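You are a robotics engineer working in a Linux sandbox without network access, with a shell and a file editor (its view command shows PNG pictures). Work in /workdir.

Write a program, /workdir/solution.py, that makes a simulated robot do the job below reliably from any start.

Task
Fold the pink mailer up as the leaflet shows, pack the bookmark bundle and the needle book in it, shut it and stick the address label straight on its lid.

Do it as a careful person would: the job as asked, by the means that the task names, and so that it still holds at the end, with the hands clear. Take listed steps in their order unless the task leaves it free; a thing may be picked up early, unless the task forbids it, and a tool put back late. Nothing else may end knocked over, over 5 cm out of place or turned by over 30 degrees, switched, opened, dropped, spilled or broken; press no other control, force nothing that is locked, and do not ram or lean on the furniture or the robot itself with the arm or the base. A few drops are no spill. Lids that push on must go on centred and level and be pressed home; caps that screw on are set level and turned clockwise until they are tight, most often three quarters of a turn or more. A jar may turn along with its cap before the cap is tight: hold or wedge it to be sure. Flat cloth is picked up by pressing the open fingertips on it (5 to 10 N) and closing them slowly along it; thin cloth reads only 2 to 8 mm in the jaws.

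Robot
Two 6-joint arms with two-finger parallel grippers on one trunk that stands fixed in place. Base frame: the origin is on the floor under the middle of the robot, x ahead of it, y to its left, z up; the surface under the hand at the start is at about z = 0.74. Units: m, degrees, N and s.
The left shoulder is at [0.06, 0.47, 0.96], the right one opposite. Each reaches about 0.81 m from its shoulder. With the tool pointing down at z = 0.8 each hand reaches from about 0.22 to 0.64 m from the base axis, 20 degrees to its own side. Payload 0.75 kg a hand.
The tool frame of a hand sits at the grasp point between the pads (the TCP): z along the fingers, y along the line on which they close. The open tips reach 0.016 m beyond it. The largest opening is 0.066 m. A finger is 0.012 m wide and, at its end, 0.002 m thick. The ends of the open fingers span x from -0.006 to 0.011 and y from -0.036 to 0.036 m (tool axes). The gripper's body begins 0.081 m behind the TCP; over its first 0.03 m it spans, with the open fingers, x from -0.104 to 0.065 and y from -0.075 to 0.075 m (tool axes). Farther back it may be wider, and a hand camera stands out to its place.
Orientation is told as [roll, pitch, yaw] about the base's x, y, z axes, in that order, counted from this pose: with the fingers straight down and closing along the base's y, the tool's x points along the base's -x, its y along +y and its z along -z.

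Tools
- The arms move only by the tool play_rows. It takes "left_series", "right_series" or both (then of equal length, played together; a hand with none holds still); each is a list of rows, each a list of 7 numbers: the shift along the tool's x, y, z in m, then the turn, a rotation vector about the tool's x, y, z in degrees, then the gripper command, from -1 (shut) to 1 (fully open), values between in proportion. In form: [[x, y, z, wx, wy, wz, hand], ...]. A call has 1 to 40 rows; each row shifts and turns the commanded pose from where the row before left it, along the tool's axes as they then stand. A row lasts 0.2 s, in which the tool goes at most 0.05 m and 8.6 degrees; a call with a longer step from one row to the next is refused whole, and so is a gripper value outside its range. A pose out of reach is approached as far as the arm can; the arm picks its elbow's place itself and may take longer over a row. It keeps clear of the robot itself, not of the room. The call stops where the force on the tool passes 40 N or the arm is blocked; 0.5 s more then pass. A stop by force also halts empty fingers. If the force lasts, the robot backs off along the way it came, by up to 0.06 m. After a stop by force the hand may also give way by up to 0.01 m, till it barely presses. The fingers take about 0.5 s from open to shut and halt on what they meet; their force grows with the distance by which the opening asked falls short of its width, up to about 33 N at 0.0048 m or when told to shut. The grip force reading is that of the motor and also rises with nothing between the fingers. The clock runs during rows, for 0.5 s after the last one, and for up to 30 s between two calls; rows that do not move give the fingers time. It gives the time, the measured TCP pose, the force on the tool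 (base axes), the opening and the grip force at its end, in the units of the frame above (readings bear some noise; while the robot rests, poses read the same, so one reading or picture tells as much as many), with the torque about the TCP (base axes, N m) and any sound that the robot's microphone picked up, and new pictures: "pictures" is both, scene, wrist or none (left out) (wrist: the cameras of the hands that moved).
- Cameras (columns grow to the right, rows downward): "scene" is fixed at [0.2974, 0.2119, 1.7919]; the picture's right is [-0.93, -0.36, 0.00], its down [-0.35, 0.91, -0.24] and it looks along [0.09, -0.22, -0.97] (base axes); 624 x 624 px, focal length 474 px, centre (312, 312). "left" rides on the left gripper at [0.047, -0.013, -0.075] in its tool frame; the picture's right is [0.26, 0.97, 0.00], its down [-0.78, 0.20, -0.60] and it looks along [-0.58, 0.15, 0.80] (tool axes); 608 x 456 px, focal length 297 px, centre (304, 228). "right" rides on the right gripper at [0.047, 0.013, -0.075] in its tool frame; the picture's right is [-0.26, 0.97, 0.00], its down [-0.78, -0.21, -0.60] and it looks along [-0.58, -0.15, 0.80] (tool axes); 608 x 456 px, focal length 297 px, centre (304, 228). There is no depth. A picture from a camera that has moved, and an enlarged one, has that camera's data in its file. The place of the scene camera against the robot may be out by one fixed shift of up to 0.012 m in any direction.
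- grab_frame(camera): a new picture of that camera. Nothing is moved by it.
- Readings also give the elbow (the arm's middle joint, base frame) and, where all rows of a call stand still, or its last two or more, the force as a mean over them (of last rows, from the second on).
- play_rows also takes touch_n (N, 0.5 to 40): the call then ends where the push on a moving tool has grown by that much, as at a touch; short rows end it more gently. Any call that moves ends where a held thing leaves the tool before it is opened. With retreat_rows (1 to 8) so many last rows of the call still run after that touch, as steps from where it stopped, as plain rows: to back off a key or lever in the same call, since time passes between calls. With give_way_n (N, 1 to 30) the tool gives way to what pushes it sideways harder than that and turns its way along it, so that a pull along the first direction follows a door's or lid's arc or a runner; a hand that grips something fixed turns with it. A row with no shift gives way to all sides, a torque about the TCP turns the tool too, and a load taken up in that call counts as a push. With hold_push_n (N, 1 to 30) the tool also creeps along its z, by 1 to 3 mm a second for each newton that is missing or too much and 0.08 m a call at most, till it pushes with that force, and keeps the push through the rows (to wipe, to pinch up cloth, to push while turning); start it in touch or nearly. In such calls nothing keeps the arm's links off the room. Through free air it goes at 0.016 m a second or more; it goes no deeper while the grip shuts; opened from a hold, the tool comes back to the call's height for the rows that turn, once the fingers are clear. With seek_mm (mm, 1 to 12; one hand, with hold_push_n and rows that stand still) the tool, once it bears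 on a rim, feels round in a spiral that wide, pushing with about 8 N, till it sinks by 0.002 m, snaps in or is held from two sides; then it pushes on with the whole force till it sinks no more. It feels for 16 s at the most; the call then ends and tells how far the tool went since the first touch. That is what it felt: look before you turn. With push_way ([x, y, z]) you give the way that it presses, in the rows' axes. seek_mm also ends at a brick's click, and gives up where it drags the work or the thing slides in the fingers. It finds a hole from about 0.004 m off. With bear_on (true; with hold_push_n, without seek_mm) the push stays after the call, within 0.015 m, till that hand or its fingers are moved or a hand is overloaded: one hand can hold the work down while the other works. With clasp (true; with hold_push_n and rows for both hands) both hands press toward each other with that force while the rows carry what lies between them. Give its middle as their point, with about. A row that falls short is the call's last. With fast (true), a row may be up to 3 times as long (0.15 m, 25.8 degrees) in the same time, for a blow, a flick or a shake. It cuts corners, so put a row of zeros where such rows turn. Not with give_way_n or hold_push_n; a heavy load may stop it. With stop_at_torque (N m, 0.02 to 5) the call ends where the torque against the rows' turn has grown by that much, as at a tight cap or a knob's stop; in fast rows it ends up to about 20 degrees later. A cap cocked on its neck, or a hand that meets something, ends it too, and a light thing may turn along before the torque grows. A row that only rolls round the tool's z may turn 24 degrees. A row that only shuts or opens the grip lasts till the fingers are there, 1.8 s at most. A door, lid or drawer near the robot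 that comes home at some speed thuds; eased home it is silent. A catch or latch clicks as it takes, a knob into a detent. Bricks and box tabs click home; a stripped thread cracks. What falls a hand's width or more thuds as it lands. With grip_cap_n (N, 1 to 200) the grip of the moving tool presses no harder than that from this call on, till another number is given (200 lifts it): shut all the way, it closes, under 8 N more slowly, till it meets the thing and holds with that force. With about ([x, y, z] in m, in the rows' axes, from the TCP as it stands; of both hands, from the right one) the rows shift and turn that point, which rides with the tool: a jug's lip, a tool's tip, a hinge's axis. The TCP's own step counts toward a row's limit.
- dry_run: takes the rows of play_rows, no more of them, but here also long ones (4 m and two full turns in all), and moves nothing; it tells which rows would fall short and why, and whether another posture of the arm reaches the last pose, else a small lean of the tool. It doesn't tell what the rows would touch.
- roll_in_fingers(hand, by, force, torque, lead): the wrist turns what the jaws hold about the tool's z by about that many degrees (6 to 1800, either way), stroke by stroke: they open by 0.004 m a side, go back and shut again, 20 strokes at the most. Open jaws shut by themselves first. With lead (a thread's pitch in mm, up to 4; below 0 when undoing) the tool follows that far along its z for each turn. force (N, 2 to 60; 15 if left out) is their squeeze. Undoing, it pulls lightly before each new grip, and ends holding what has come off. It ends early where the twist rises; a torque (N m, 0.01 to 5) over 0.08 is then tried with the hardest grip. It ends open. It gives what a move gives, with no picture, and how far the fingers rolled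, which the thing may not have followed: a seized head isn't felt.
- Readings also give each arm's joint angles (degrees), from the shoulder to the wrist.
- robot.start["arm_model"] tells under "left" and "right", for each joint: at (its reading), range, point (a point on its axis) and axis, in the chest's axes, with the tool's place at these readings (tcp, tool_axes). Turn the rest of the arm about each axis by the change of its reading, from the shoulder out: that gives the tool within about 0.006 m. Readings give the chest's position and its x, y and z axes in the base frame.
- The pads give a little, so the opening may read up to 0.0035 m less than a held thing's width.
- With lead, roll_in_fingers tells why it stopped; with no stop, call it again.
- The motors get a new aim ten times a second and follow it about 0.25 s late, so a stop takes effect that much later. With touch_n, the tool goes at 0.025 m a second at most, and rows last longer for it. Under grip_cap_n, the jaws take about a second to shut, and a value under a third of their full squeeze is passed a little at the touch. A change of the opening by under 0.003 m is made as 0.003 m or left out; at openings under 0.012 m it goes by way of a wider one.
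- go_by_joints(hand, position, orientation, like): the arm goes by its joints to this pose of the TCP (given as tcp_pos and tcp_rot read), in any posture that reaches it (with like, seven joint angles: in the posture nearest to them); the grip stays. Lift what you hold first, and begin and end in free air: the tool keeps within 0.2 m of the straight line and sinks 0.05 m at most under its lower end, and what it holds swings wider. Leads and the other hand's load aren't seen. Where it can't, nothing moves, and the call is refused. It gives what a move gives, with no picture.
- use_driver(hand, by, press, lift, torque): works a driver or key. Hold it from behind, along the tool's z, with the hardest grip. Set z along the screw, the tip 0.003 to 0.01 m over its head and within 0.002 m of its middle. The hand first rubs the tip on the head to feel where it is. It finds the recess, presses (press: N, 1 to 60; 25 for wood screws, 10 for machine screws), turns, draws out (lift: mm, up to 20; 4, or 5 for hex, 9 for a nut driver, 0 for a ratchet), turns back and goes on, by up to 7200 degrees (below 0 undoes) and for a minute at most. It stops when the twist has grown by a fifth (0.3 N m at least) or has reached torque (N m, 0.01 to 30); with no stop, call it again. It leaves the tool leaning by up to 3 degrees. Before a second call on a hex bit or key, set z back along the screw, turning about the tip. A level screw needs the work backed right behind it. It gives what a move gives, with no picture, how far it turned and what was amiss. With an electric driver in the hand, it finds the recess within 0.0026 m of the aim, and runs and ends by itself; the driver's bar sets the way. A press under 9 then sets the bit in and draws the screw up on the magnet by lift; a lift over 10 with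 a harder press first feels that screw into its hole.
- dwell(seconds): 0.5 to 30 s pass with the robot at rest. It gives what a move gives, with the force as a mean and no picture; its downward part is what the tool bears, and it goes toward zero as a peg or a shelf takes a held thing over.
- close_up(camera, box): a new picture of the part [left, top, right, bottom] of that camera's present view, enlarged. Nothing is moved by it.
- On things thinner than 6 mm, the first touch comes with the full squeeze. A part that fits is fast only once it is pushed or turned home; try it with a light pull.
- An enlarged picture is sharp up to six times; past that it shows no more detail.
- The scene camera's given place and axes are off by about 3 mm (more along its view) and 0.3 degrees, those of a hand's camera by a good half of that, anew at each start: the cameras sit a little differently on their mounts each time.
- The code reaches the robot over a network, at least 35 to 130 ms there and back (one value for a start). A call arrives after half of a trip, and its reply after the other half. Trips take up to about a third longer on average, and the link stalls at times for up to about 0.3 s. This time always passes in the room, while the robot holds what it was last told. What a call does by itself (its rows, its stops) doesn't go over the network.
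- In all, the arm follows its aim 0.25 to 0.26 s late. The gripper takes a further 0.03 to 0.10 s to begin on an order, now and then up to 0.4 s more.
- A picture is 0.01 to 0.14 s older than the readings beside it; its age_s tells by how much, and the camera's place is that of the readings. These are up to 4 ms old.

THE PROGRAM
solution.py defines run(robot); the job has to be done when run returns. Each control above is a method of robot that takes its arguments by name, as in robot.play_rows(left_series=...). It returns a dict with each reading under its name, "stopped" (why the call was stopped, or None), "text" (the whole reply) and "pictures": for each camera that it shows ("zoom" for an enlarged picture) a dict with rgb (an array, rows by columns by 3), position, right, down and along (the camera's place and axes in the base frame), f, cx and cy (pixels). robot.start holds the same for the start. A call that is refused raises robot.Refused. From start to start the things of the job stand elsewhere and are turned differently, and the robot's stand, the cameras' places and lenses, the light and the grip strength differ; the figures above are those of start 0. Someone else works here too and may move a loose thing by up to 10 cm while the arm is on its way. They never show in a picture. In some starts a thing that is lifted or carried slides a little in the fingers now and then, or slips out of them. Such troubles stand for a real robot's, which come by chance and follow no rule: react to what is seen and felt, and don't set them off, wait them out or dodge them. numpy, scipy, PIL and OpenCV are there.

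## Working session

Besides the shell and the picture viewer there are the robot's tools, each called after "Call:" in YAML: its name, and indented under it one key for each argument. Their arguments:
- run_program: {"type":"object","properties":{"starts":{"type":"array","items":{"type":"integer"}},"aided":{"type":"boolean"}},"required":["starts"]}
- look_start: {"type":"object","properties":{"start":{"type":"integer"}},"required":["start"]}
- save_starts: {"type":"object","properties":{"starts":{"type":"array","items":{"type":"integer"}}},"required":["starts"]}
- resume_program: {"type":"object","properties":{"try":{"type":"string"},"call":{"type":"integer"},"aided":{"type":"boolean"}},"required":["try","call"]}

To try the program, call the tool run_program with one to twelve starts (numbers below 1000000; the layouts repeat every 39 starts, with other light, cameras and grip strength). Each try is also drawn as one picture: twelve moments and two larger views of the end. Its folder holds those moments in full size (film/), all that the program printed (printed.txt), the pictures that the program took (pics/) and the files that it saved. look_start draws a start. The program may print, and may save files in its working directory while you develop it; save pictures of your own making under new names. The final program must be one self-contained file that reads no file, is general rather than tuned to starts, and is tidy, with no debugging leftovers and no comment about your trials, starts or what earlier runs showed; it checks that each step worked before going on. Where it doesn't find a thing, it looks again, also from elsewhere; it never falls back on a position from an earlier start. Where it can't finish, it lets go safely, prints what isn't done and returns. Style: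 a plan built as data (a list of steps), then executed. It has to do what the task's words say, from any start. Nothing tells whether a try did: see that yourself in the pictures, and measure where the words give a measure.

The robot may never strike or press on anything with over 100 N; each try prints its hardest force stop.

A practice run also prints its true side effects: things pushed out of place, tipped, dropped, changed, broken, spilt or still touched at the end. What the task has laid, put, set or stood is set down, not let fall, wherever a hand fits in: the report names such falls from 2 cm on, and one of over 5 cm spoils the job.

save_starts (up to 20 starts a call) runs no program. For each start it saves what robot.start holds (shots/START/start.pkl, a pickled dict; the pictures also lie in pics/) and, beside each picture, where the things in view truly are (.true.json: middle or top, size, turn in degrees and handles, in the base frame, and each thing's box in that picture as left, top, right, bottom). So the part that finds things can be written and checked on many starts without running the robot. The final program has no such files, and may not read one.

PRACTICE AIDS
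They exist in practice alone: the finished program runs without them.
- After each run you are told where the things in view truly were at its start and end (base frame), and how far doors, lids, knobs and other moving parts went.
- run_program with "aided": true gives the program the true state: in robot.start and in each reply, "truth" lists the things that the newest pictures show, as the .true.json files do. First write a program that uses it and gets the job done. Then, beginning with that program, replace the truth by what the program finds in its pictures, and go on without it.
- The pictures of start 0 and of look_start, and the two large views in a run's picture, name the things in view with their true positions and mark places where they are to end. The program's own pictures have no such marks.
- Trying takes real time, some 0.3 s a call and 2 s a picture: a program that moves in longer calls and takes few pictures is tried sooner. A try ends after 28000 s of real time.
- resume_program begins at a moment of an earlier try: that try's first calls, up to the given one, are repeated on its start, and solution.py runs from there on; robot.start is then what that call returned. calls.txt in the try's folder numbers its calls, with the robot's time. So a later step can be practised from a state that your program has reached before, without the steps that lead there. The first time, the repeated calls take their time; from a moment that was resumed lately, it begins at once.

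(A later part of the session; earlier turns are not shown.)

```bash
cd /workdir; cat src/c_mailer.py src/d_room.py src/e_vision.py
```

```text
## The mailer
TABLE=740
THICK=2.8
LETTER={'left':'L ','right':'R '}
def mirrored(half): return half+[(-x,y) for x,y in half[::-1]]
def make_panels():
    """For each panel: its parent, a point on its crease, the way from there into it, and its outline when flat."""
    ear=[(87.4,54.5),(130.5,54.5),(134.6,58.8),(134.6,92.3),(109.5,106.7),(87.4,108.2)]
    panels={'base':(None,None,None,mirrored([(90.8,-51.5),(90.8,51.5)])),
     'front':('base',(0,-51.5),(0,-1),mirrored([(.01,-99.3),(5.5,-100.8),(9.5,-104.8),(11,-110.3),(88,-110.3),(88,-51.5)])),
     'back':('base',(0,51.5),(0,1),mirrored([(88,51.5),(88,110.5)])),
     'lid':('back',(0,110.5),(0,1),mirrored([(80,110.5),(80,209.9)])),
     'tuck':('lid',(0,209.9),(0,1),mirrored([(74.8,209.9),(74.8,241),(73,248.8),(68.2,255.8),(61.2,260.3),(53,262)]))}
    for h in HANDS:
        side,sg=LETTER[h],SIDE[h]
        flaps=[('front ear','front',87.4,[(x,-y) for x,y in ear[::-1]]),('back ear','back',87.4,ear),
         ('outer','base',90.8,[(90.8,-53),(149.8,-53),(149.8,53),(90.8,53)]),('top',side+'outer',149.8,[(149.8,-48.7),(156.6,-48.7),(156.6,48.7),(149.8,48.7)]),
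         ('inner',side+'top',156.6,[(156.6,-48.4),(213.3,-45.6),(213.3,-10),(216.2,-8),(216.2,8),(213.3,10),(213.3,45.6),(156.6,48.4)]),
         ('wing','lid',79.5,[(79.5,112),(86.5,113.7),(94.7,117),(102.7,122.2),(112.7,131.6),(120.6,141.6),(129.1,155),(129.1,185.5),(79.5,203)])]
        for name,parent,crease,polygon in flaps: panels[side+name]=(parent,(sg*crease,0),(sg,0),[(sg*x,y) for x,y in polygon][::sg])
    return panels
PANELS=make_panels()
def folded(name,folds):
    """Takes points of the flat panel to where they are with these crease angles."""
    parent,point,way,_=PANELS[name]
    if parent is None: return np.eye(4)
    crease=shift(*point,THICK/2)
    return folded(parent,folds)@crease@pose(R=rotation(folds.get(name,0)*np.array([way[1],-way[0],0])))@inv(crease)
def fill(polygon,step=8):
    low,high=np.min(polygon,0),np.max(polygon,0); grid=np.mgrid[low[0]:high[0]:step,low[1]:high[1]:step].reshape(2,-1).T
    inside=[p for p in grid if cv2.pointPolygonTest(np.array(polygon,'f4'),tuple(p.tolist()),False)>=0]; points=np.vstack([*inside,outline(polygon,step)[0]])
    return np.c_[points,np.full(len(points),THICK/2)]
CARD={name:fill(panel[3]) for name,panel in PANELS.items()}
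def card_points(folds): return np.vstack([at(folded(name,folds),points) for name,points in CARD.items()])
def on_table(x,y,yaw): return shift(x,y,TABLE)@Rz(yaw)
def spring_back(angle):
    """Where a crease comes to rest after it was bent this far."""
    return .55*(angle-8)
## Room for the hands
def shell(x,y,z,step=14):
    """Points on the faces of a box."""
    axes=[np.linspace(a,b,int((b-a)/step)+2) for a,b in(x,y,z)]; points=np.array(np.meshgrid(*axes)).reshape(3,-1).T
    return points[np.any([np.isin(points[:,i],axes[i][[0,-1]]) for i in range(3)],0)]
def finger_points():
    points=[]
    for depth in(0,10,22,36,53,70,85):
        across=np.linspace(np.interp(depth,[0,75],[-5.8,-32]),np.interp(depth,[0,55,70],[5.8,16,26]),2+depth//30)
        points+=[(x,y,-depth) for x in across for y in(0,np.interp(depth,[0,53,70],[2.2,24,26]))]
    return np.array(points)
FINGER=finger_points()
BODY=np.vstack([shell((-32,20),(-77,77),(-117,-88)),shell((20,62),(-30,30),(-108,-83)),shell((-122,-60),(-27,27),(-155,-110)),shell((-30,26),(-28,28),(-235,-117),20)])
FOREARM=shell((-25,25),(-25,25),(-300,10),25)
PLATFORM=(shift(-130,0,825),np.array([300,700,40]))  # what the arms stand on: middle and half sizes
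def fingers(width): one=FINGER+[0,max(width,0)/2,0]; return np.vstack([one,one*[1,-1,1]])
def arm_points(h,q,width):
    frames=links(h,q); return np.vstack([at(frames[5]@TIP,np.vstack([fingers(width),BODY])),at(frames[3],FOREARM)])
def box_room(box,points):
    d=np.abs(at(inv(box[0]),points))-box[1]; return (np.linalg.norm(np.maximum(d,0),axis=1)+np.minimum(d.max(1),0)).min()
def leaflet_room(points): return ((points-[575,0,TABLE])@[-sind(60),0,cosd(60)]).min()
def ease(rig,h,poses,avoid=None,touch=None):
    """Rates how much room and reach a hand has along these poses, and tells which way its wrist must bend.

    avoid holds further points to keep away from; touch names a thing that the fingers may meet.
    """
    poses=[x.pose if isinstance(x,To) else x for x in poses]
    path=[between(A,B,t) for A,B in zip(poses,poses[1:]) for t in(0,.25,.5,.75)]+poses[-1:]; postures=[ik(h,T@inv(TIP)) for T in path]
    if not all(postures): return -99,0
    q=np.array(postures)-rig.arm[h].offset
    spare=np.min([np.minimum(q-LIMITS[:,0],LIMITS[:,1]-q).min(2),np.abs(q[...,4])-10,(q[...,2]-25)/2],0).min(0)
    spare[np.abs(np.diff(q,axis=0,prepend=q[:1])).max((0,2))>90]=-50
    body,tips=[np.vstack([at(T,points) for T in path[::2]]) for points in(BODY,fingers(66))]
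    room=[box_room(PLATFORM,body),leaflet_room(body)+25]+[box_room(box,body) for box in rig.things.values()]+[3*box_room(box,tips) for name,box in rig.things.items() if name!=touch]
    if avoid is not None: room.append(avoid.query(np.vstack([body,tips]),distance_upper_bound=60)[0].min()-8)
    way=np.argmax(np.minimum(spare,12)+4*(np.array([1,-1])*rig.arm[h].q_wanted[4]>0))
    return min(2*spare.max(),*room),(1,-1)[way]
def first_good(options,rate,enough=16):
    """The rating and the first option that rates well enough, or else the best one."""
    best=(-np.inf,None)
    for option in options:
        rating=rate(option)
        if rating>=enough: return enough,option
        if rating>best[0]: best=rating,option
    return best
def place_for(rig,work,folds,stay=False):
    """A place for the mailer where there is room for work: pairs of a hand and poses in the mailer's frame."""
    card=card_points(folds); aim=rig.mailer[1,3] if stay else 20
    grid=[(x,y,yaw) for x in(370,355,385,340) for y in range(-100,221,10) for yaw in(-90,-100,-80,-110)]
    grid.sort(key=lambda p:2*abs(p[0]-370)+abs(p[1]-aim)+5*abs(p[2]+90)); best=[-np.inf]
    def rate(M):
        rating=min(3*box_room(box,at(M,card)) for box in rig.things.values())
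        for h,poses in work:
            if rating<=best[0]: break
            rating=min(rating,ease(rig,h,[M@T for T in poses])[0])
        best[0]=max(best[0],rating)
        return rating
    if stay and rate(rig.mailer)>=11: return rig.mailer
    rating,place=first_good((on_table(*p) for p in grid),rate,20)
    dev('place',round(rating),place[:2,3],round(yaw_of(place)))
    return place
def room_test(rig,h):
    """A function that tells how far a posture of this arm keeps from everything."""
    other=rig.arm[OTHER[h]]; arm=cKDTree(arm_points(other.h,other.q_wanted+other.offset,other.opening))
    card=cKDTree(at(rig.mailer,card_points(rig.folds)) if rig.mailer is not None else np.zeros((1,3)))
    def room(q,width):
        points=arm_points(h,q+rig.arm[h].offset,width)
        return min(card.query(points,distance_upper_bound=40)[0].min(),arm.query(points,distance_upper_bound=60)[0].min()-15,points[:,2].min()-TABLE,leaflet_room(points),
                   box_room(PLATFORM,points[:-len(FOREARM)]),*[box_room(box,points) for box in rig.things.values()])
    return room
def travel(rig,h,T,bend=0,width=None,then=()):
    """Takes a free hand to T by the shortest of some routes that keeps clear of everything."""
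    arm=rig.arm[h]; room=room_test(rig,h); outward=-SIDE[h]; width=arm.width if width is None else width; widest=max(width,arm.width)
    start,end=arm.q_wanted,arm.solve(T,bend=bend)
    def exits(q):
        yield []
        here=arm.tip(q)
        for way_out in(up(here,60),back(here,60),shift(0,60*outward,70)@here,shift(-50,40*outward,80)@here,up(back(here,70),80),shift(-30,130*outward,130)@here):
            try: near=arm.solve(way_out,q)
            except OutOfReach: continue
            if np.abs(near-q).max()<60: yield [near]
    def aside(q): return np.r_[-8*outward,-5,100,q[3:]]
    pairs=[(a,b) for a in exits(start) for b in exits(end)]
    routes=[[*a,*b,end] for a,b in pairs]+[[*a,aside((a or [start])[0]),aside((b or [end])[0]),*b,end] for a,b in pairs]
    routes.sort(key=lambda route:np.abs(np.diff([start,*route],axis=0)*[2,2,2,1,1,.5]).max(1).sum()+10*len(route))
    ends=[(arm.tip(q)[:3,3],room(q,widest)-3) for q in(start,end)]; legs={}
    def needed(q): return min(25,*[there+.2*np.linalg.norm(arm.tip(q)[:3,3]-place) for place,there in ends])
    def margin(route):
        for a,b in zip([start,*route],route):
            key=a.tobytes()+b.tobytes()
            if key not in legs: legs[key]=min(room(q,widest)-needed(q) for q in arm.swing(a,b))
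            yield legs[key]
    spare,route=first_good(routes,lambda route:min(margin(route)),0)
    dev('tight way',h,round(spare),when=spare<0)
    rig.move(h,Grip(width,1),*map(Swing,route),*then,speed=100,free=True)
## Pictures
Item=namedtuple('Item','size floor')
ITEMS={'bookmark bundle':Item((132,46,16),3),'needle book':Item((76,52,16),19)}
def camera_pose(picture):
    axes=np.c_[picture['right'],picture['down'],picture['along']]; return pose(np.array(picture['position'])*1000,Rotation.from_matrix(axes).as_matrix())
def project(picture,T,points):
    d=(points-T[:3,3])@T[:3,:3]; return d[...,:2]/np.maximum(d[...,2:],1)*picture['f']+[picture['cx']-.5,picture['cy']-.5]
```

```bash
cd /workdir; cat src/f_hold.py src/g_fold.py
```

```text
## Holding and moving the mailer
# Hand poses are written for the right hand in the mailer's frame; sg = -1 mirrors them for the left one.
def posed(frame,sg,point,along,closing,camera,offset=0):
    mirror=np.array([sg,1,1]); return frame@hand(mirror*point,mirror*along,mirror*closing,mirror*camera,offset)
def stand(M,sg,point,tilt,azimuth,roll):
    """Shut fingers on a point, leaning toward azimuth (0: their own side, 90: the lid)."""
    along=lean(tilt,azimuth); top=-lean(90-tilt,azimuth+180)
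    camera=cosd(roll)*top+sind(roll)*np.array([-sind(azimuth),cosd(azimuth),0]); T=posed(M,sg,np.array(point,float),along,np.cross(along,camera),camera)
    return up(T,np.abs(T[2,:2])@[5.8,2.2])
def wall_grip(M,sg,wall):
    """Fingers astride the front wall, or the side wall that is nearest, from above."""
    if wall=='front': return posed(M,sg,np.array([48,-51.5,26]),lean(20,0),EY,-EX)
    return posed(M,sg,np.array([87.4,-6,20]),lean(28,-90)-.05*EX,EX,EY)
def approach(rig,h,poses,width,*angles,then=()):
    """Takes a hand to the first of the poses that it is to go through, and looks at the mailer once more."""
    let_go(rig,h); start=poses[0].pose if isinstance(poses[0],To) else poses[0]
    travel(rig,h,start,ease(rig,h,poses)[1],width,then); rig.settle(h); look(rig,*angles)
def pinch(rig,h,thickness,what,*way,slack=2.5,**how):
    """Shuts the fingers and checks that they hold something this thick."""
    arm=rig.arm[h]; arm.held_width=thickness; rig.move(h,*way,Grip(0,5),**how)
    dev('pinch',what,round(arm.opening,1))
    if abs(arm.opening-thickness)>slack: raise Trouble(f'the fingers missed the {what}')
def unpinch(rig,h,width,*then,**how):
    rig.arm[h].held_width=0; rig.move(h,Push(0),Grip(width),*then,grip_cap_n=200,**how)
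def hold_floor(rig,h,spot,force=25,onward=()):
    """One hand pins the mailer's base to the table."""
    arm=rig.arm[h]
    if arm.holds==spot: return
    T=stand(rig.mailer,SIDE[h],*spot); approach(rig,h,[up(T,40),T,*onward],0,then=[up(T,12)])
    T=stand(rig.mailer,SIDE[h],*spot); rig.move(h,up(T,6),T,Push(force),speed=20); arm.holds=spot; look(rig)
def hold_wall(rig,h,wall):
    """One hand takes the mailer by a wall."""
    arm=rig.arm[h]
    if arm.holds==wall: return
    T=wall_grip(rig.mailer,SIDE[h],wall); approach(rig,h,[back(T,62),T],30)
    T=wall_grip(rig.mailer,SIDE[h],wall); rig.move(h,back(T,45),T); arm.holds=wall
    pinch(rig,h,THICK if wall=='front' else 9.6,wall+' wall')
def let_go(rig,h):
    arm=rig.arm[h]; holds,arm.holds=arm.holds,None
    if holds in('front','side'): unpinch(rig,h,28,back(arm.goal(),62))
    elif holds: rig.move(h,Push(0),back(arm.goal(),25),speed=100)
def park(rig,h):
    let_go(rig,h); T=stand(on_table(300,0,-90),SIDE[h],(400,0,170),5,30,90)
    if apart(T,rig.arm[h].goal())[0]>5: travel(rig,h,T,1)
def make_room(rig,work,h,wall):
    """Drags the mailer by a wall, if need be, to where there is room for the work."""
    look(rig)
    for _ in range(2):
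        goal=place_for(rig,[*work,(h,[wall_grip(np.eye(4),SIDE[h],wall)])],rig.folds,stay=True)
        if goal is rig.mailer: return
        park(rig,OTHER[h]); hold_wall(rig,h,wall)
        T=goal@inv(rig.mailer)@rig.arm[h].goal(); rig.mailer=goal; rig.move(h,Push(1),T,Push(22 if wall=='side' else 1),turn=15); look(rig,slack=3)
SIDE_SPOT=((55,-4,3),32,-5,-140)
def steady(rig,h,*works):
    """Makes room for these runs of poses of one hand, and has the other one hold the mailer."""
    holder=OTHER[h]; work=[(h,poses) for poses in works]
    if rig.folds[LETTER[holder]+'outer']>80:
        make_room(rig,work,holder,'side')
        if rig.arm[holder].holds!='side': park(rig,h); hold_wall(rig,holder,'side')
        if rig.arm[holder].force[2]>-20: rig.move(holder,Push(22)); look(rig)
    elif rig.arm[holder].holds!=SIDE_SPOT:
        make_room(rig,[*work,(holder,[stand(np.eye(4),SIDE[holder],*SIDE_SPOT)])],h,'front'); park(rig,h); hold_floor(rig,holder,SIDE_SPOT)
def withdraw(rig):
    """After a mishap, takes the hands out of the mailer: first the working one, then the one that holds it."""
    for h in sorted(HANDS,key=lambda h:rig.arm[h].holds is not None):
        arm=rig.arm[h]
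        try:
            if arm.holds: let_go(rig,h)
            elif arm.carries and arm.carries.name in ITEMS: put_back(rig,h)
            elif not arm.carries and room_test(rig,h)(arm.q,arm.opening)<15:
                arm.resync(); unpinch(rig,h,max(arm.opening,min(arm.opening+25,40)),back(arm.goal(),60))
        except Trouble as trouble: print(f'While drawing back: {trouble}.')
## Folding
Edge=namedtuple('Edge','point outward span camera grip angle')
WING_EDGE=Edge((129.1,168),EX,56,EY,6,24)
EAR_EDGE=Edge((134.6,-77),EX,53,EY,6,28)
SIDE_EDGE=Edge((213.3,-22),EX,58,-EY,11,29)
def pry_pose(M,sg,edge,angle,width,side=0):
    """The inner fingertip stands beside a crease; the hand is turned about it by angle and leans sideways by side."""
    out=edge.outward; along=(sind(angle)*out-cosd(angle)*EZ)*cosd(side)+sind(side)*edge.camera
    T=posed(M,sg,np.array([*edge.point,2.6])-edge.span*out,along,cosd(angle)*out+sind(angle)*EZ,edge.camera,-width/2)
    return T@shift(-5.8*np.sign(side),0,0)
def pry_poses(M,sg,edge,side=0):
    down=pry_pose(M,sg,edge,-2,edge.span+8,side); return [up(down,40),down,pry_pose(M,sg,edge,edge.angle,edge.span,side)]
def pry(rig,h,name,edge,side=0):
    """Starts a flat flap: one fingertip stands beside its crease, the other takes its cut edge and lifts it."""
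    arm=rig.arm[h]; width=min(66,edge.span+9)
    def place(angle,width): return pry_pose(rig.mailer,SIDE[h],edge,angle,width,side)
    approach(rig,h,pry_poses(rig.mailer,SIDE[h],edge,side),width,then=[up(place(-2,width),14)])
    rig.move(h,up(place(-2,width),6),place(-2,width),Push(2*edge.grip+4),speed=20); dev('lag',arm.lag().round(1))
    pinch(rig,h,edge.span,'edge of the '+name,To(place(-2,edge.span+1),0),slack=7,wait=3,grip_cap_n=edge.grip)
    span=arm.opening; arm.q_wanted=arm.solve(place(-2,span)); rig.folds[name]=edge.angle
    rig.move(h,place(edge.angle,span),turn=15,wait=2); lifted=arm.opening>span-8; dev('pried',round(arm.opening,1),angles=name)
    arm.held_width=0; rig.folds[name]=spring_back(edge.angle)*lifted; rig.move(h,Grip(66),Push(0),up(place(edge.angle,span),40),grip_cap_n=200)
    if not lifted: raise Trouble(f'the {name} slipped off the finger')
Key=namedtuple('Key','angle x radius depth slope swing width')
def wall_pose(M,sg,wall,key):
    """The pad behind a long wall: its tip at x, radius from the crease and depth into the card."""
    out=EY if wall=='back' else -EY; along=-cosd(key.slope)*(cosd(key.swing)*EX+sind(key.swing)*out)-sind(key.slope)*EZ
    return posed(M@folded(wall,{wall:key.angle}),sg,key.x*EX+(51.5+key.radius)*out+key.depth*EZ,along,EZ,out-.3*EX,-key.width/2)
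def wall_keys(*rows): return [Key(*row) for row in rows]
def key_at(keys,angle): return Key(angle,*[np.interp(angle,[key.angle for key in keys],column) for column in list(zip(*keys))[1:]])
UNDER_WING=wall_keys((0,135,116,2,42,-12,66),(0,118,116,2,42,-12,66))
LIFT_BACK=wall_keys((2,68,110,3,36,-10,66),(15,68,100,-3,26,-4,66),(30,72,82,0,12,8,66),(45,72,66,0,4,20,50),(60,72,53,0,0,28,20))
PINCH_BACK=Key(60,72,53,0,0,28,THICK)
UNDER_EAR=wall_keys((0,150,26,5,42,-15,66),(1,124,26,4,42,-15,66),(0,105,42,5,44,-15,66))
OVERFOLD={'back':wall_keys((45,72,53,0,4,22,40),(61,72,50,0,0,25,20),(80,72,50,0,0,25,20),(101,72,50,0,-8,25,24),(119,72,50,0,-16,25,28),(130,72,50,0,-24,20,28),(141,72,50,0,-34,15,28),(150,72,50,0,-44,10,28),(157,72,50,0,-49,5,28),(158,72,50,0,-49,5,28)),
 'front':wall_keys((45,58,52,0,10,22,50),(63,52,52,0,1,30,28),(77,48,52,0,-4,30,28),(91,48,52,0,-8,30,28),(105,48,52,0,-15,30,29),(118,48,52,0,-21,30,30),(131,48,52,0,-27,30,31),(141,48,52,0,-33,30,31),(150,48,52,0,-41,30,31),(154,48,52,0,-44,30,31),(154.1,48,52,0,-44,30,31))}
LIFT_SPOTS=[((10,-5,3),35,-30,0),((10,-5,3),45,-20,0),((15,0,3),25,15,-30),((0,12,3),15,-15,30),((0,24,3),25,-30,30),((0,24,3),15,-60,0)]
EAR_SPOT=((30,0,3),20,-25,-120)
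OVERFOLD_SPOT={'back':((0,-18,3),38,-75,-90),'front':((72,21,3),45,0,100)}
def crease_moment(wall,angle):
    """What it takes to bend a long wall this far for the first time, in N mm."""
    return 14*min(angle,.45*angle+4.4)+np.interp(angle,[122,138,158],[0,200,500] if wall=='back' else [0,0,300])
def push_wall(rig,h,wall,keys,rest=None,inward=0,across=0):
    """Pushes a long wall through these keys with the force that its crease needs, adding to it where the hand lags."""
    arm=rig.arm[h]; extra=0
    for key in keys:
        R=(rig.mailer@folded(wall,{wall:key.angle}))[:3,:3]; rig.folds[wall]=key.angle
        need=(crease_moment(wall,key.angle) if rest is None else 14*(key.angle-rest))/key.radius
        force=R@[-SIDE[h]*across*need*sind(key.angle)**2,-inward if wall=='back' else inward,need+extra+1e-3]
        rig.move(h,To(wall_pose(rig.mailer,SIDE[h],wall,key),key.width,force),speed=40,turn=15); extra=np.clip(extra+.8*arm.lacking(R[:,2]),-3,7)
        dev('push',key.angle,round(extra,1),force=h)
def reach_behind(rig,h,wall,keys):
    """Brings a finger behind a wall that stands partly raised; returns the keys that are still to go."""
    key=key_at(keys,rig.folds[wall]-2); ear=min(0,47*sind(rig.folds[LETTER[h]+wall+' ear']))
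    way=[key._replace(x=150,depth=ear-8,width=50),key._replace(x=115,depth=ear-8,width=50),key._replace(depth=-5,width=50)]; later=[k for k in keys if k.angle>key.angle+4]
    approach(rig,h,[wall_pose(rig.mailer,SIDE[h],wall,k) for k in way+later],50)
    rig.move(h,*[wall_pose(rig.mailer,SIDE[h],wall,k) for k in way])
    return later
def overfold(rig,h,wall,keys):
    """Bends a long wall far past upright and keeps it there a while, so that it springs back to upright."""
    push_wall(rig,h,wall,keys,inward=3.5,across=.6*(wall=='front')); dev('overfolded',angles=wall); rig.call('dwell',seconds=30)
    push_wall(rig,h,wall,[key_at(OVERFOLD[wall],125)._replace(width=34),key_at(OVERFOLD[wall],91)._replace(width=38)],rest=88)
    T=wall_pose(rig.mailer,SIDE[h],wall,key_at(OVERFOLD[wall],86)._replace(depth=-22,width=44)); rig.move(h,To(T,44,(0,0,0)),back(T,100))
    rig.folds.update({wall:85,'L '+wall+' ear':-22,'R '+wall+' ear':-22})
    if wall=='back': rig.folds['lid']=-30
def ear_pinch(M,sg,wall_angle,ear_angle,swing,width=THICK):
    """The pads lie on the faces of a front ear, close to its crease."""
    ear='LR'[sg>0]+' front ear'; frame=M@folded(ear,{'front':wall_angle,ear:ear_angle})
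    return posed(frame,sg,np.array([102,-93.5,0]),-cosd(swing)*EX+sind(swing)*EY,EZ,-EY,-width/2)
LIFT_FRONT=[(0,47,-15),(10,46,-12),(25,42,-3),(45,30,12),(70,18,24),(92,12,28)]
def wall_work(h):
    """What has to fit in while the two long walls are folded, the back one by this hand."""
    M=np.eye(4); sg=SIDE[h]
    work=[(h,[wall_pose(M,sg,'back',key) for key in[PINCH_BACK,*OVERFOLD['back'][2:-1:2]]]),(OTHER[h],[stand(M,-sg,*OVERFOLD_SPOT['back'])]),('left',pry_poses(M,-1,EAR_EDGE))]
    work+=[('left',[wall_pose(M,-1,'front',UNDER_EAR[0])]+[ear_pinch(M,-1,*key) for key in LIFT_FRONT]),('left',[wall_pose(M,-1,'front',key) for key in OVERFOLD['front'][:-1:3]])]
    return work+[('right',[stand(M,1,*spot)]) for spot in(EAR_SPOT,OVERFOLD_SPOT['front'])]
def plan_back(rig,h):
    """How well this hand can raise the back wall: a rating, the hand, its lean in prying, the holder's spot and the goal."""
    M=rig.mailer; sg=SIDE[h]; goal=place_for(rig,wall_work(h),{'back':60})
    prying,side=first_good((0,15,25,35),lambda side:ease(rig,h,pry_poses(M,sg,WING_EDGE,side))[0])
    lifting=ease(rig,h,[wall_pose(M,sg,'back',key) for key in UNDER_WING+LIFT_BACK]+[wall_pose(goal,sg,'back',key) for key in OVERFOLD['back'][1::3]])[0]
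    holding,spot=first_good(LIFT_SPOTS,lambda spot:ease(rig,OTHER[h],[up(stand(M,-sg,*spot),70),stand(M,-sg,*spot),stand(goal,-sg,*OVERFOLD_SPOT['back'])])[0])
    dev('plan',h,round(prying),round(lifting),round(holding),side,spot)
    return min(prying,lifting,holding)-side/20+2*(h=='left'),h,side,spot,goal
def raise_back(rig):
    """Starts the back wall by way of a lid wing, and slides the blank by that wall to where there is room to work."""
    _,h,side,spot,goal=max((plan_back(rig,h) for h in HANDS),key=lambda plan:plan[0]); holder=OTHER[h]; sg=SIDE[h]; arm=rig.arm[h]; wing=LETTER[h]+'wing'
    held_at=stand(goal,-sg,*OVERFOLD_SPOT['back']); park(rig,holder)
    if rig.folds['back']<8:
        pry(rig,h,wing,WING_EDGE,side); keys=UNDER_WING+LIFT_BACK
        poses=[wall_pose(rig.mailer,sg,'back',key) for key in keys]+[wall_pose(goal,sg,'back',key) for key in OVERFOLD['back'][1::3]]
        travel(rig,h,up(poses[0],60),ease(rig,h,poses)[1]); hold_floor(rig,holder,spot,18,[held_at])
        rig.move(h,up(wall_pose(rig.mailer,sg,'back',keys[0]),6),free=True); rig.settle(h)
    else:
        hold_floor(rig,holder,spot,18,[held_at]); keys=reach_behind(rig,h,'back',LIFT_BACK)
    push_wall(rig,h,'back',keys); rig.folds[wing]=10; look(rig,'back','lid')
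    if rig.folds['back']<40: raise Trouble('the back wall did not come up')
    rig.move(h,To(wall_pose(rig.mailer,sg,'back',PINCH_BACK),4),speed=10); pinch(rig,h,THICK,'back wall')
    slide=goal@inv(rig.mailer); rig.mailer=goal; rig.move(holder,Push(12))
    rig.move_together({h:To(slide@arm.goal(),None,slide[:3,:3]@arm.force),holder:To(held_at,None,(0,0,-12))},30)
    rig.move(holder,Push(27)); rig.arm[holder].holds=OVERFOLD_SPOT['back']; arm.held_width=0; rig.move(h,Grip(20)); look(rig,'back','lid',slack=3)
    return h
def fold_back(rig):
    look(rig,'back','lid')
    if rig.folds['back']<42: h=raise_back(rig); keys=OVERFOLD['back'][1:]
    else:
        h='left'; park(rig,h); hold_floor(rig,'right',OVERFOLD_SPOT['back'],27); keys=reach_behind(rig,h,'back',OVERFOLD['back'])
    overfold(rig,h,'back',keys)
def raise_front(rig):
    """Starts the front wall by its left ear."""
    h='left'; ear='L front ear'; arm=rig.arm[h]; park(rig,'right')
    if rig.folds['front']<7: pry(rig,h,ear,EAR_EDGE)
    keys=[key._replace(angle=max(key.angle,rig.folds['front']-3)) for key in UNDER_EAR]; lift=[key for key in LIFT_FRONT if key[0]>keys[0].angle+3]; start=(keys[0].angle,*LIFT_FRONT[0][1:])
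    poses=[wall_pose(rig.mailer,-1,'front',key) for key in keys]+[ear_pinch(rig.mailer,-1,*key) for key in lift]
    travel(rig,h,shift(0,30,60)@poses[0],ease(rig,h,poses)[1],66); hold_floor(rig,'right',EAR_SPOT)
    rig.move(h,up(wall_pose(rig.mailer,-1,'front',keys[0]),4),free=True); rig.settle(h)
    rig.folds[ear]=47; rig.move(h,*[wall_pose(rig.mailer,-1,'front',key) for key in keys],ear_pinch(rig.mailer,-1,*start,66),To(ear_pinch(rig.mailer,-1,*start,4),4),speed=40); pinch(rig,h,THICK,'front ear')
    for key in lift:
        rig.folds.update({'front':key[0],ear:key[1]}); normal=(rig.mailer@folded('front',rig.folds))[:3,2]
        rig.move(h,To(ear_pinch(rig.mailer,-1,*key),None,normal*crease_moment('front',key[0])/42),speed=40,turn=15); dev('lift',key[0],round(arm.opening,1),angles='front',force=h)
    rig.folds.update({'front':45,ear:20}); T=ear_pinch(rig.mailer,-1,45,22,16); rig.move(h,To(T,None,(0,0,0))); unpinch(rig,h,26,back(T,55)); look(rig,'front',slack=2)
def fold_front(rig):
    look(rig,'front')
    if rig.folds['front']<33: raise_front(rig)
    if rig.folds['front']<33: raise Trouble('the front wall did not come up')
    hold_floor(rig,'right',OVERFOLD_SPOT['front'],26); overfold(rig,'left','front',reach_behind(rig,'left','front',OVERFOLD['front']))
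def wall_stands(rig,wall):
    look(rig,wall,'lid',slack=3); return rig.folds[wall]>=79
# The fingers pass astride a long wall: x of the tips, how far the inner pad is before the card, the opening.
EAR_WAY=[(155,-32,14),(116,-32,14),(120,6,26),(110,26,34),(92,32,38),(76,31,37),(72,34,30),(65,28,24),(61,17,13)]
EAR_WAY_OUT=[(72,40,36),(80,46,43),(92,50,50),(110,46,50),(140,40,50)]
def ear_way(M,sg,wall,angle,keys): return [To(wall_pose(M,sg,wall,Key(angle,x,28,gap-width,0,32,width)),width) for x,gap,width in keys]
def fold_ear(rig,h,wall):
    """Sweeps an ear in with the inner finger and squeezes it toward its wall, so that it springs back to square."""
    ear=LETTER[h]+wall+' ear'; steady(rig,h,*side_work(h,'ears'))
    def way(keys): return ear_way(rig.mailer,SIDE[h],wall,rig.folds[wall],keys)
    approach(rig,h,way(EAR_WAY),14,wall)
    for keys,angle,speed in((EAR_WAY[:6],100,50),(EAR_WAY[6:8],135,30),(EAR_WAY[8:],160,15)): rig.folds[ear]=angle; rig.move(h,*way(keys),speed=speed)
    rig.call('dwell',seconds=6); dev('squeezed',round(rig.arm[h].opening,1),angles=ear,force=h); rig.folds[ear]=94; rig.move(h,*way(EAR_WAY_OUT),speed=40)
def ear_is_in(rig,h,wall):
    ear=LETTER[h]+wall+' ear'; look(rig,ear); return rig.folds[ear]>80
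def side_pose(M,sg,x,z,slope,camera,offset):
    """The fingers point in across a side of the blank and down by slope; the tip of one pad is at x, z."""
    return posed(M,sg,np.array([x,-3*(camera[1]<0),z]),-cosd(slope)*EX-sind(slope)*EZ,sind(slope)*EX-cosd(slope)*EZ,camera,offset)
def hook_way(M,sg,keys): return [side_pose(M,sg,x,z,slope,EY,33) for x,z,slope in keys]
def roll_way(M,sg,keys): return [To(side_pose(M,sg,x,z,slope,-EY,-width/2),width) for x,z,slope,width in keys]
HOOK=[(223,34,57),(223,4,57),(204,4,55),(189,14,46),(177,38,35),(151,69,28),(122,87,28),(92,92,28)]
UNHOOK=[(130,83,28),(165,60,30),(215,62,34)]
ROLL_UP=[(205,68,84,66),(170,76,80,66),(135,90,74,66),(100,88,72,66),(80,84,72,66)]
ROLL_IN=[(67,72,72,62),(61,56,72,52),(53,44,76,54),(62,39,84,42),(70,36,94,33),(73,34,101,29)]
ROLL_SHUT=[(76,35,100,24),(80,36,94,16),(83,36,89,10),(83,39,86,10)]
ROLL_DOWN=[(83,28,91,10),(83,20,92,10),(83,13,92,10)]
def side_work(h,stage):
    """The runs of poses for a stage of the work on one side; the left side is done in one place."""
    M=np.eye(4); sg=SIDE[h]
    stages={'ears':[[to.pose for to in ear_way(M,sg,wall,87,EAR_WAY[::2])] for wall in('front','back')],'pry':[pry_poses(M,sg,SIDE_EDGE)],
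            'hook':[hook_way(M,sg,HOOK[1::2]+UNHOOK[-1:])],'roll':[[to.pose for to in roll_way(M,sg,ROLL_UP[::2]+ROLL_IN[2::3]+ROLL_DOWN[-1:])]]}
    return stages[stage] if h=='right' else sum(stages.values(),[])
def raise_side(rig,h):
    """Gets a finger under a side of the blank and breaks the crease of its outer wall."""
    side=LETTER[h]; sg=SIDE[h]
    steady(rig,h,*side_work(h,'pry')); pry(rig,h,side+'inner',SIDE_EDGE); steady(rig,h,*side_work(h,'hook'))
    way=hook_way(rig.mailer,sg,HOOK); approach(rig,h,way,66,then=[up(way[1],10)])
    way=hook_way(rig.mailer,sg,HOOK); rig.folds.update({side+'outer':84,side+'top':6,side+'inner':16}); rig.move(h,up(way[1],3),*way[1:],speed=50); dev('hooked',angles=side+'outer',force=h)
    rig.folds.update({side+'outer':44,side+'top':4,side+'inner':14}); rig.move(h,*hook_way(rig.mailer,sg,UNHOOK),speed=80)
def side_is_raised(rig,h):
    side=LETTER[h]; look(rig,side+'outer',side+'inner'); return rig.folds[side+'outer']>30
def roll_side(rig,h):
    """Rolls a side over the ears, squeezes the double wall shut and slides down it till the tab clicks into its slot."""
    side=LETTER[h]; arm=rig.arm[h]; steady(rig,h,*side_work(h,'roll'))
    def way(keys): return roll_way(rig.mailer,SIDE[h],keys)
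    approach(rig,h,way(ROLL_UP+ROLL_IN+ROLL_DOWN),66); rig.clicked=False
    rig.folds.update({side+'outer':90,side+'top':10,side+'inner':23}); rig.move(h,*way(ROLL_UP),speed=50)
    rig.folds.update({side+'top':90,side+'inner':45,side+'front ear':90,side+'back ear':90})
    for to in way(ROLL_IN): rig.move(h,to,speed=30,turn=20); dev('roll',angles=(side+'outer',side+'top',side+'inner'),force=h)
    rig.folds[side+'inner']=90; arm.held_width=9.6
    for to in way(ROLL_SHUT):
        rig.move(h,To(to.pose,0),Grip(0),speed=10,turn=10,grip_cap_n=24); dev('shut',round(arm.opening,1),angles=(side+'outer',side+'top',side+'inner'),force=h)
        if arm.opening<10.5: break
    for to in way(ROLL_DOWN):
        if rig.clicked or arm.opening>12: break
        rig.move(h,to.pose,speed=15); dev('down',round(arm.opening,1),rig.clicked,angles=(side+'outer',side+'top',side+'inner'),force=h)
    above,over,on_top=way([(84,75,90,10),(85.5,69,90,0),(85.5,62,90,0)]); unpinch(rig,h,24,above.pose)
    if not rig.clicked: rig.folds.update({side+'outer':52,side+'top':55,side+'inner':55}); raise Trouble('the tab did not click into its slot')
    rig.move(h,over,Grip(0,2)); rig.move(h,on_top,Push(30),Grip(0,2),Push(0),up(over.pose,10),speed=15)
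def side_is_locked(rig,h):
    outer=LETTER[h]+'outer'; look(rig,outer); return rig.folds[outer]>80
def turn_flap(rig,h,name,grip,angle,rest,seconds):
    """Pinches a flap of the lid and turns it by angle; grip gives the hand's pose for each angle of the flap."""
    start=rig.folds[name]; turns=np.linspace(start,angle,5)[1:]
    approach(rig,h,[back(grip(start),55),*map(grip,[start,*turns])],50,'lid',name); start=rig.folds[name]
    rig.move(h,back(grip(start),45),grip(start)); pinch(rig,h,THICK,name)
    for rig.folds[name] in turns: rig.move(h,grip(rig.folds[name]),turn=20)
    rig.call('dwell',seconds=seconds); dev('turned',angles=name); rig.folds[name]=rest
    rig.move(h,grip((angle+rest)/2),grip(rest+2)); unpinch(rig,h,30,back(grip(rest+2),58))
def tuck_pose(M,folds,angle): return posed(M@folded('tuck',dict(folds,tuck=angle)),1,np.array([52,233.9,THICK/2]),-cosd(25)*EX-sind(25)*EY,EZ,EY)
def fold_tuck(rig):
    look(rig,'lid','tuck'); poses=[tuck_pose(np.eye(4),rig.folds,angle) for angle in(0,60,120)]; steady(rig,'right',[back(poses[0],55),*poses])
    turn_flap(rig,'right','tuck',lambda angle:tuck_pose(rig.mailer,rig.folds,angle),120,66,10)
def tuck_is_bent(rig):
    look(rig,'lid','tuck'); return rig.folds['tuck']>55
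def wing_pose(M,sg,folds,angle):
    wing='LR'[sg>0]+' wing'; return posed(M@folded(wing,{**folds,wing:angle}),sg,np.array([99.5,160,THICK/2]),-sind(55)*EX-cosd(55)*EY,EZ,EY)
def lid_way(M,sg,folds,keys):
    """Both pads lie along the lid: x of their tips, how far the front one is before the card, the opening, the push."""
    frame=M@folded('lid',folds)
    return [To(posed(frame,sg,np.array([x,160.5,gap-width]),-cosd(35)*EX-sind(35)*EY,EZ,EY-.3*EX,-width/2),width,-sg*push*M[:3,0]) for x,gap,width,push in keys]
WING_WAY=[(140,28,40,0),(106,28,40,0),(94,36,48,3),(79,38,48,7),(65,35,41,8),(55,28,30,5),(48,18,17,0),(47,15,14,0)]
WING_WAY_OUT=[(56,36,40,0),(70,48,54,0),(84,54,62,0),(102,54,62,0),(140,46,62,0)]
def fold_wing(rig,h):
    """Turns a wing of the lid in, then squeezes it toward the lid, so that it springs back to a little past square."""
    wing=LETTER[h]+'wing'; sg=SIDE[h]; look(rig,'lid',wing); turns=[wing_pose(np.eye(4),sg,rig.folds,angle) for angle in(0,55,108)]
    steady(rig,h,[back(turns[0],55),*turns],[to.pose for to in lid_way(np.eye(4),sg,rig.folds,WING_WAY[::3])])
    if rig.folds[wing]<45: turn_flap(rig,h,wing,lambda angle:wing_pose(rig.mailer,sg,rig.folds,angle),108,55,3)
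    approach(rig,h,lid_way(rig.mailer,sg,rig.folds,WING_WAY),40,'lid')
    for to,rig.folds[wing] in zip(lid_way(rig.mailer,sg,rig.folds,WING_WAY),(55,55,70,90,110,130,150,156)): rig.move(h,to,speed=30)
    rig.call('dwell',seconds=5); dev('squeezed',angles=wing); rig.folds[wing]=96; rig.move(h,*lid_way(rig.mailer,sg,rig.folds,WING_WAY_OUT),speed=40)
def wing_is_in(rig,h):
    wing=LETTER[h]+'wing'; look(rig,'lid',wing); return rig.folds[wing]>88
```

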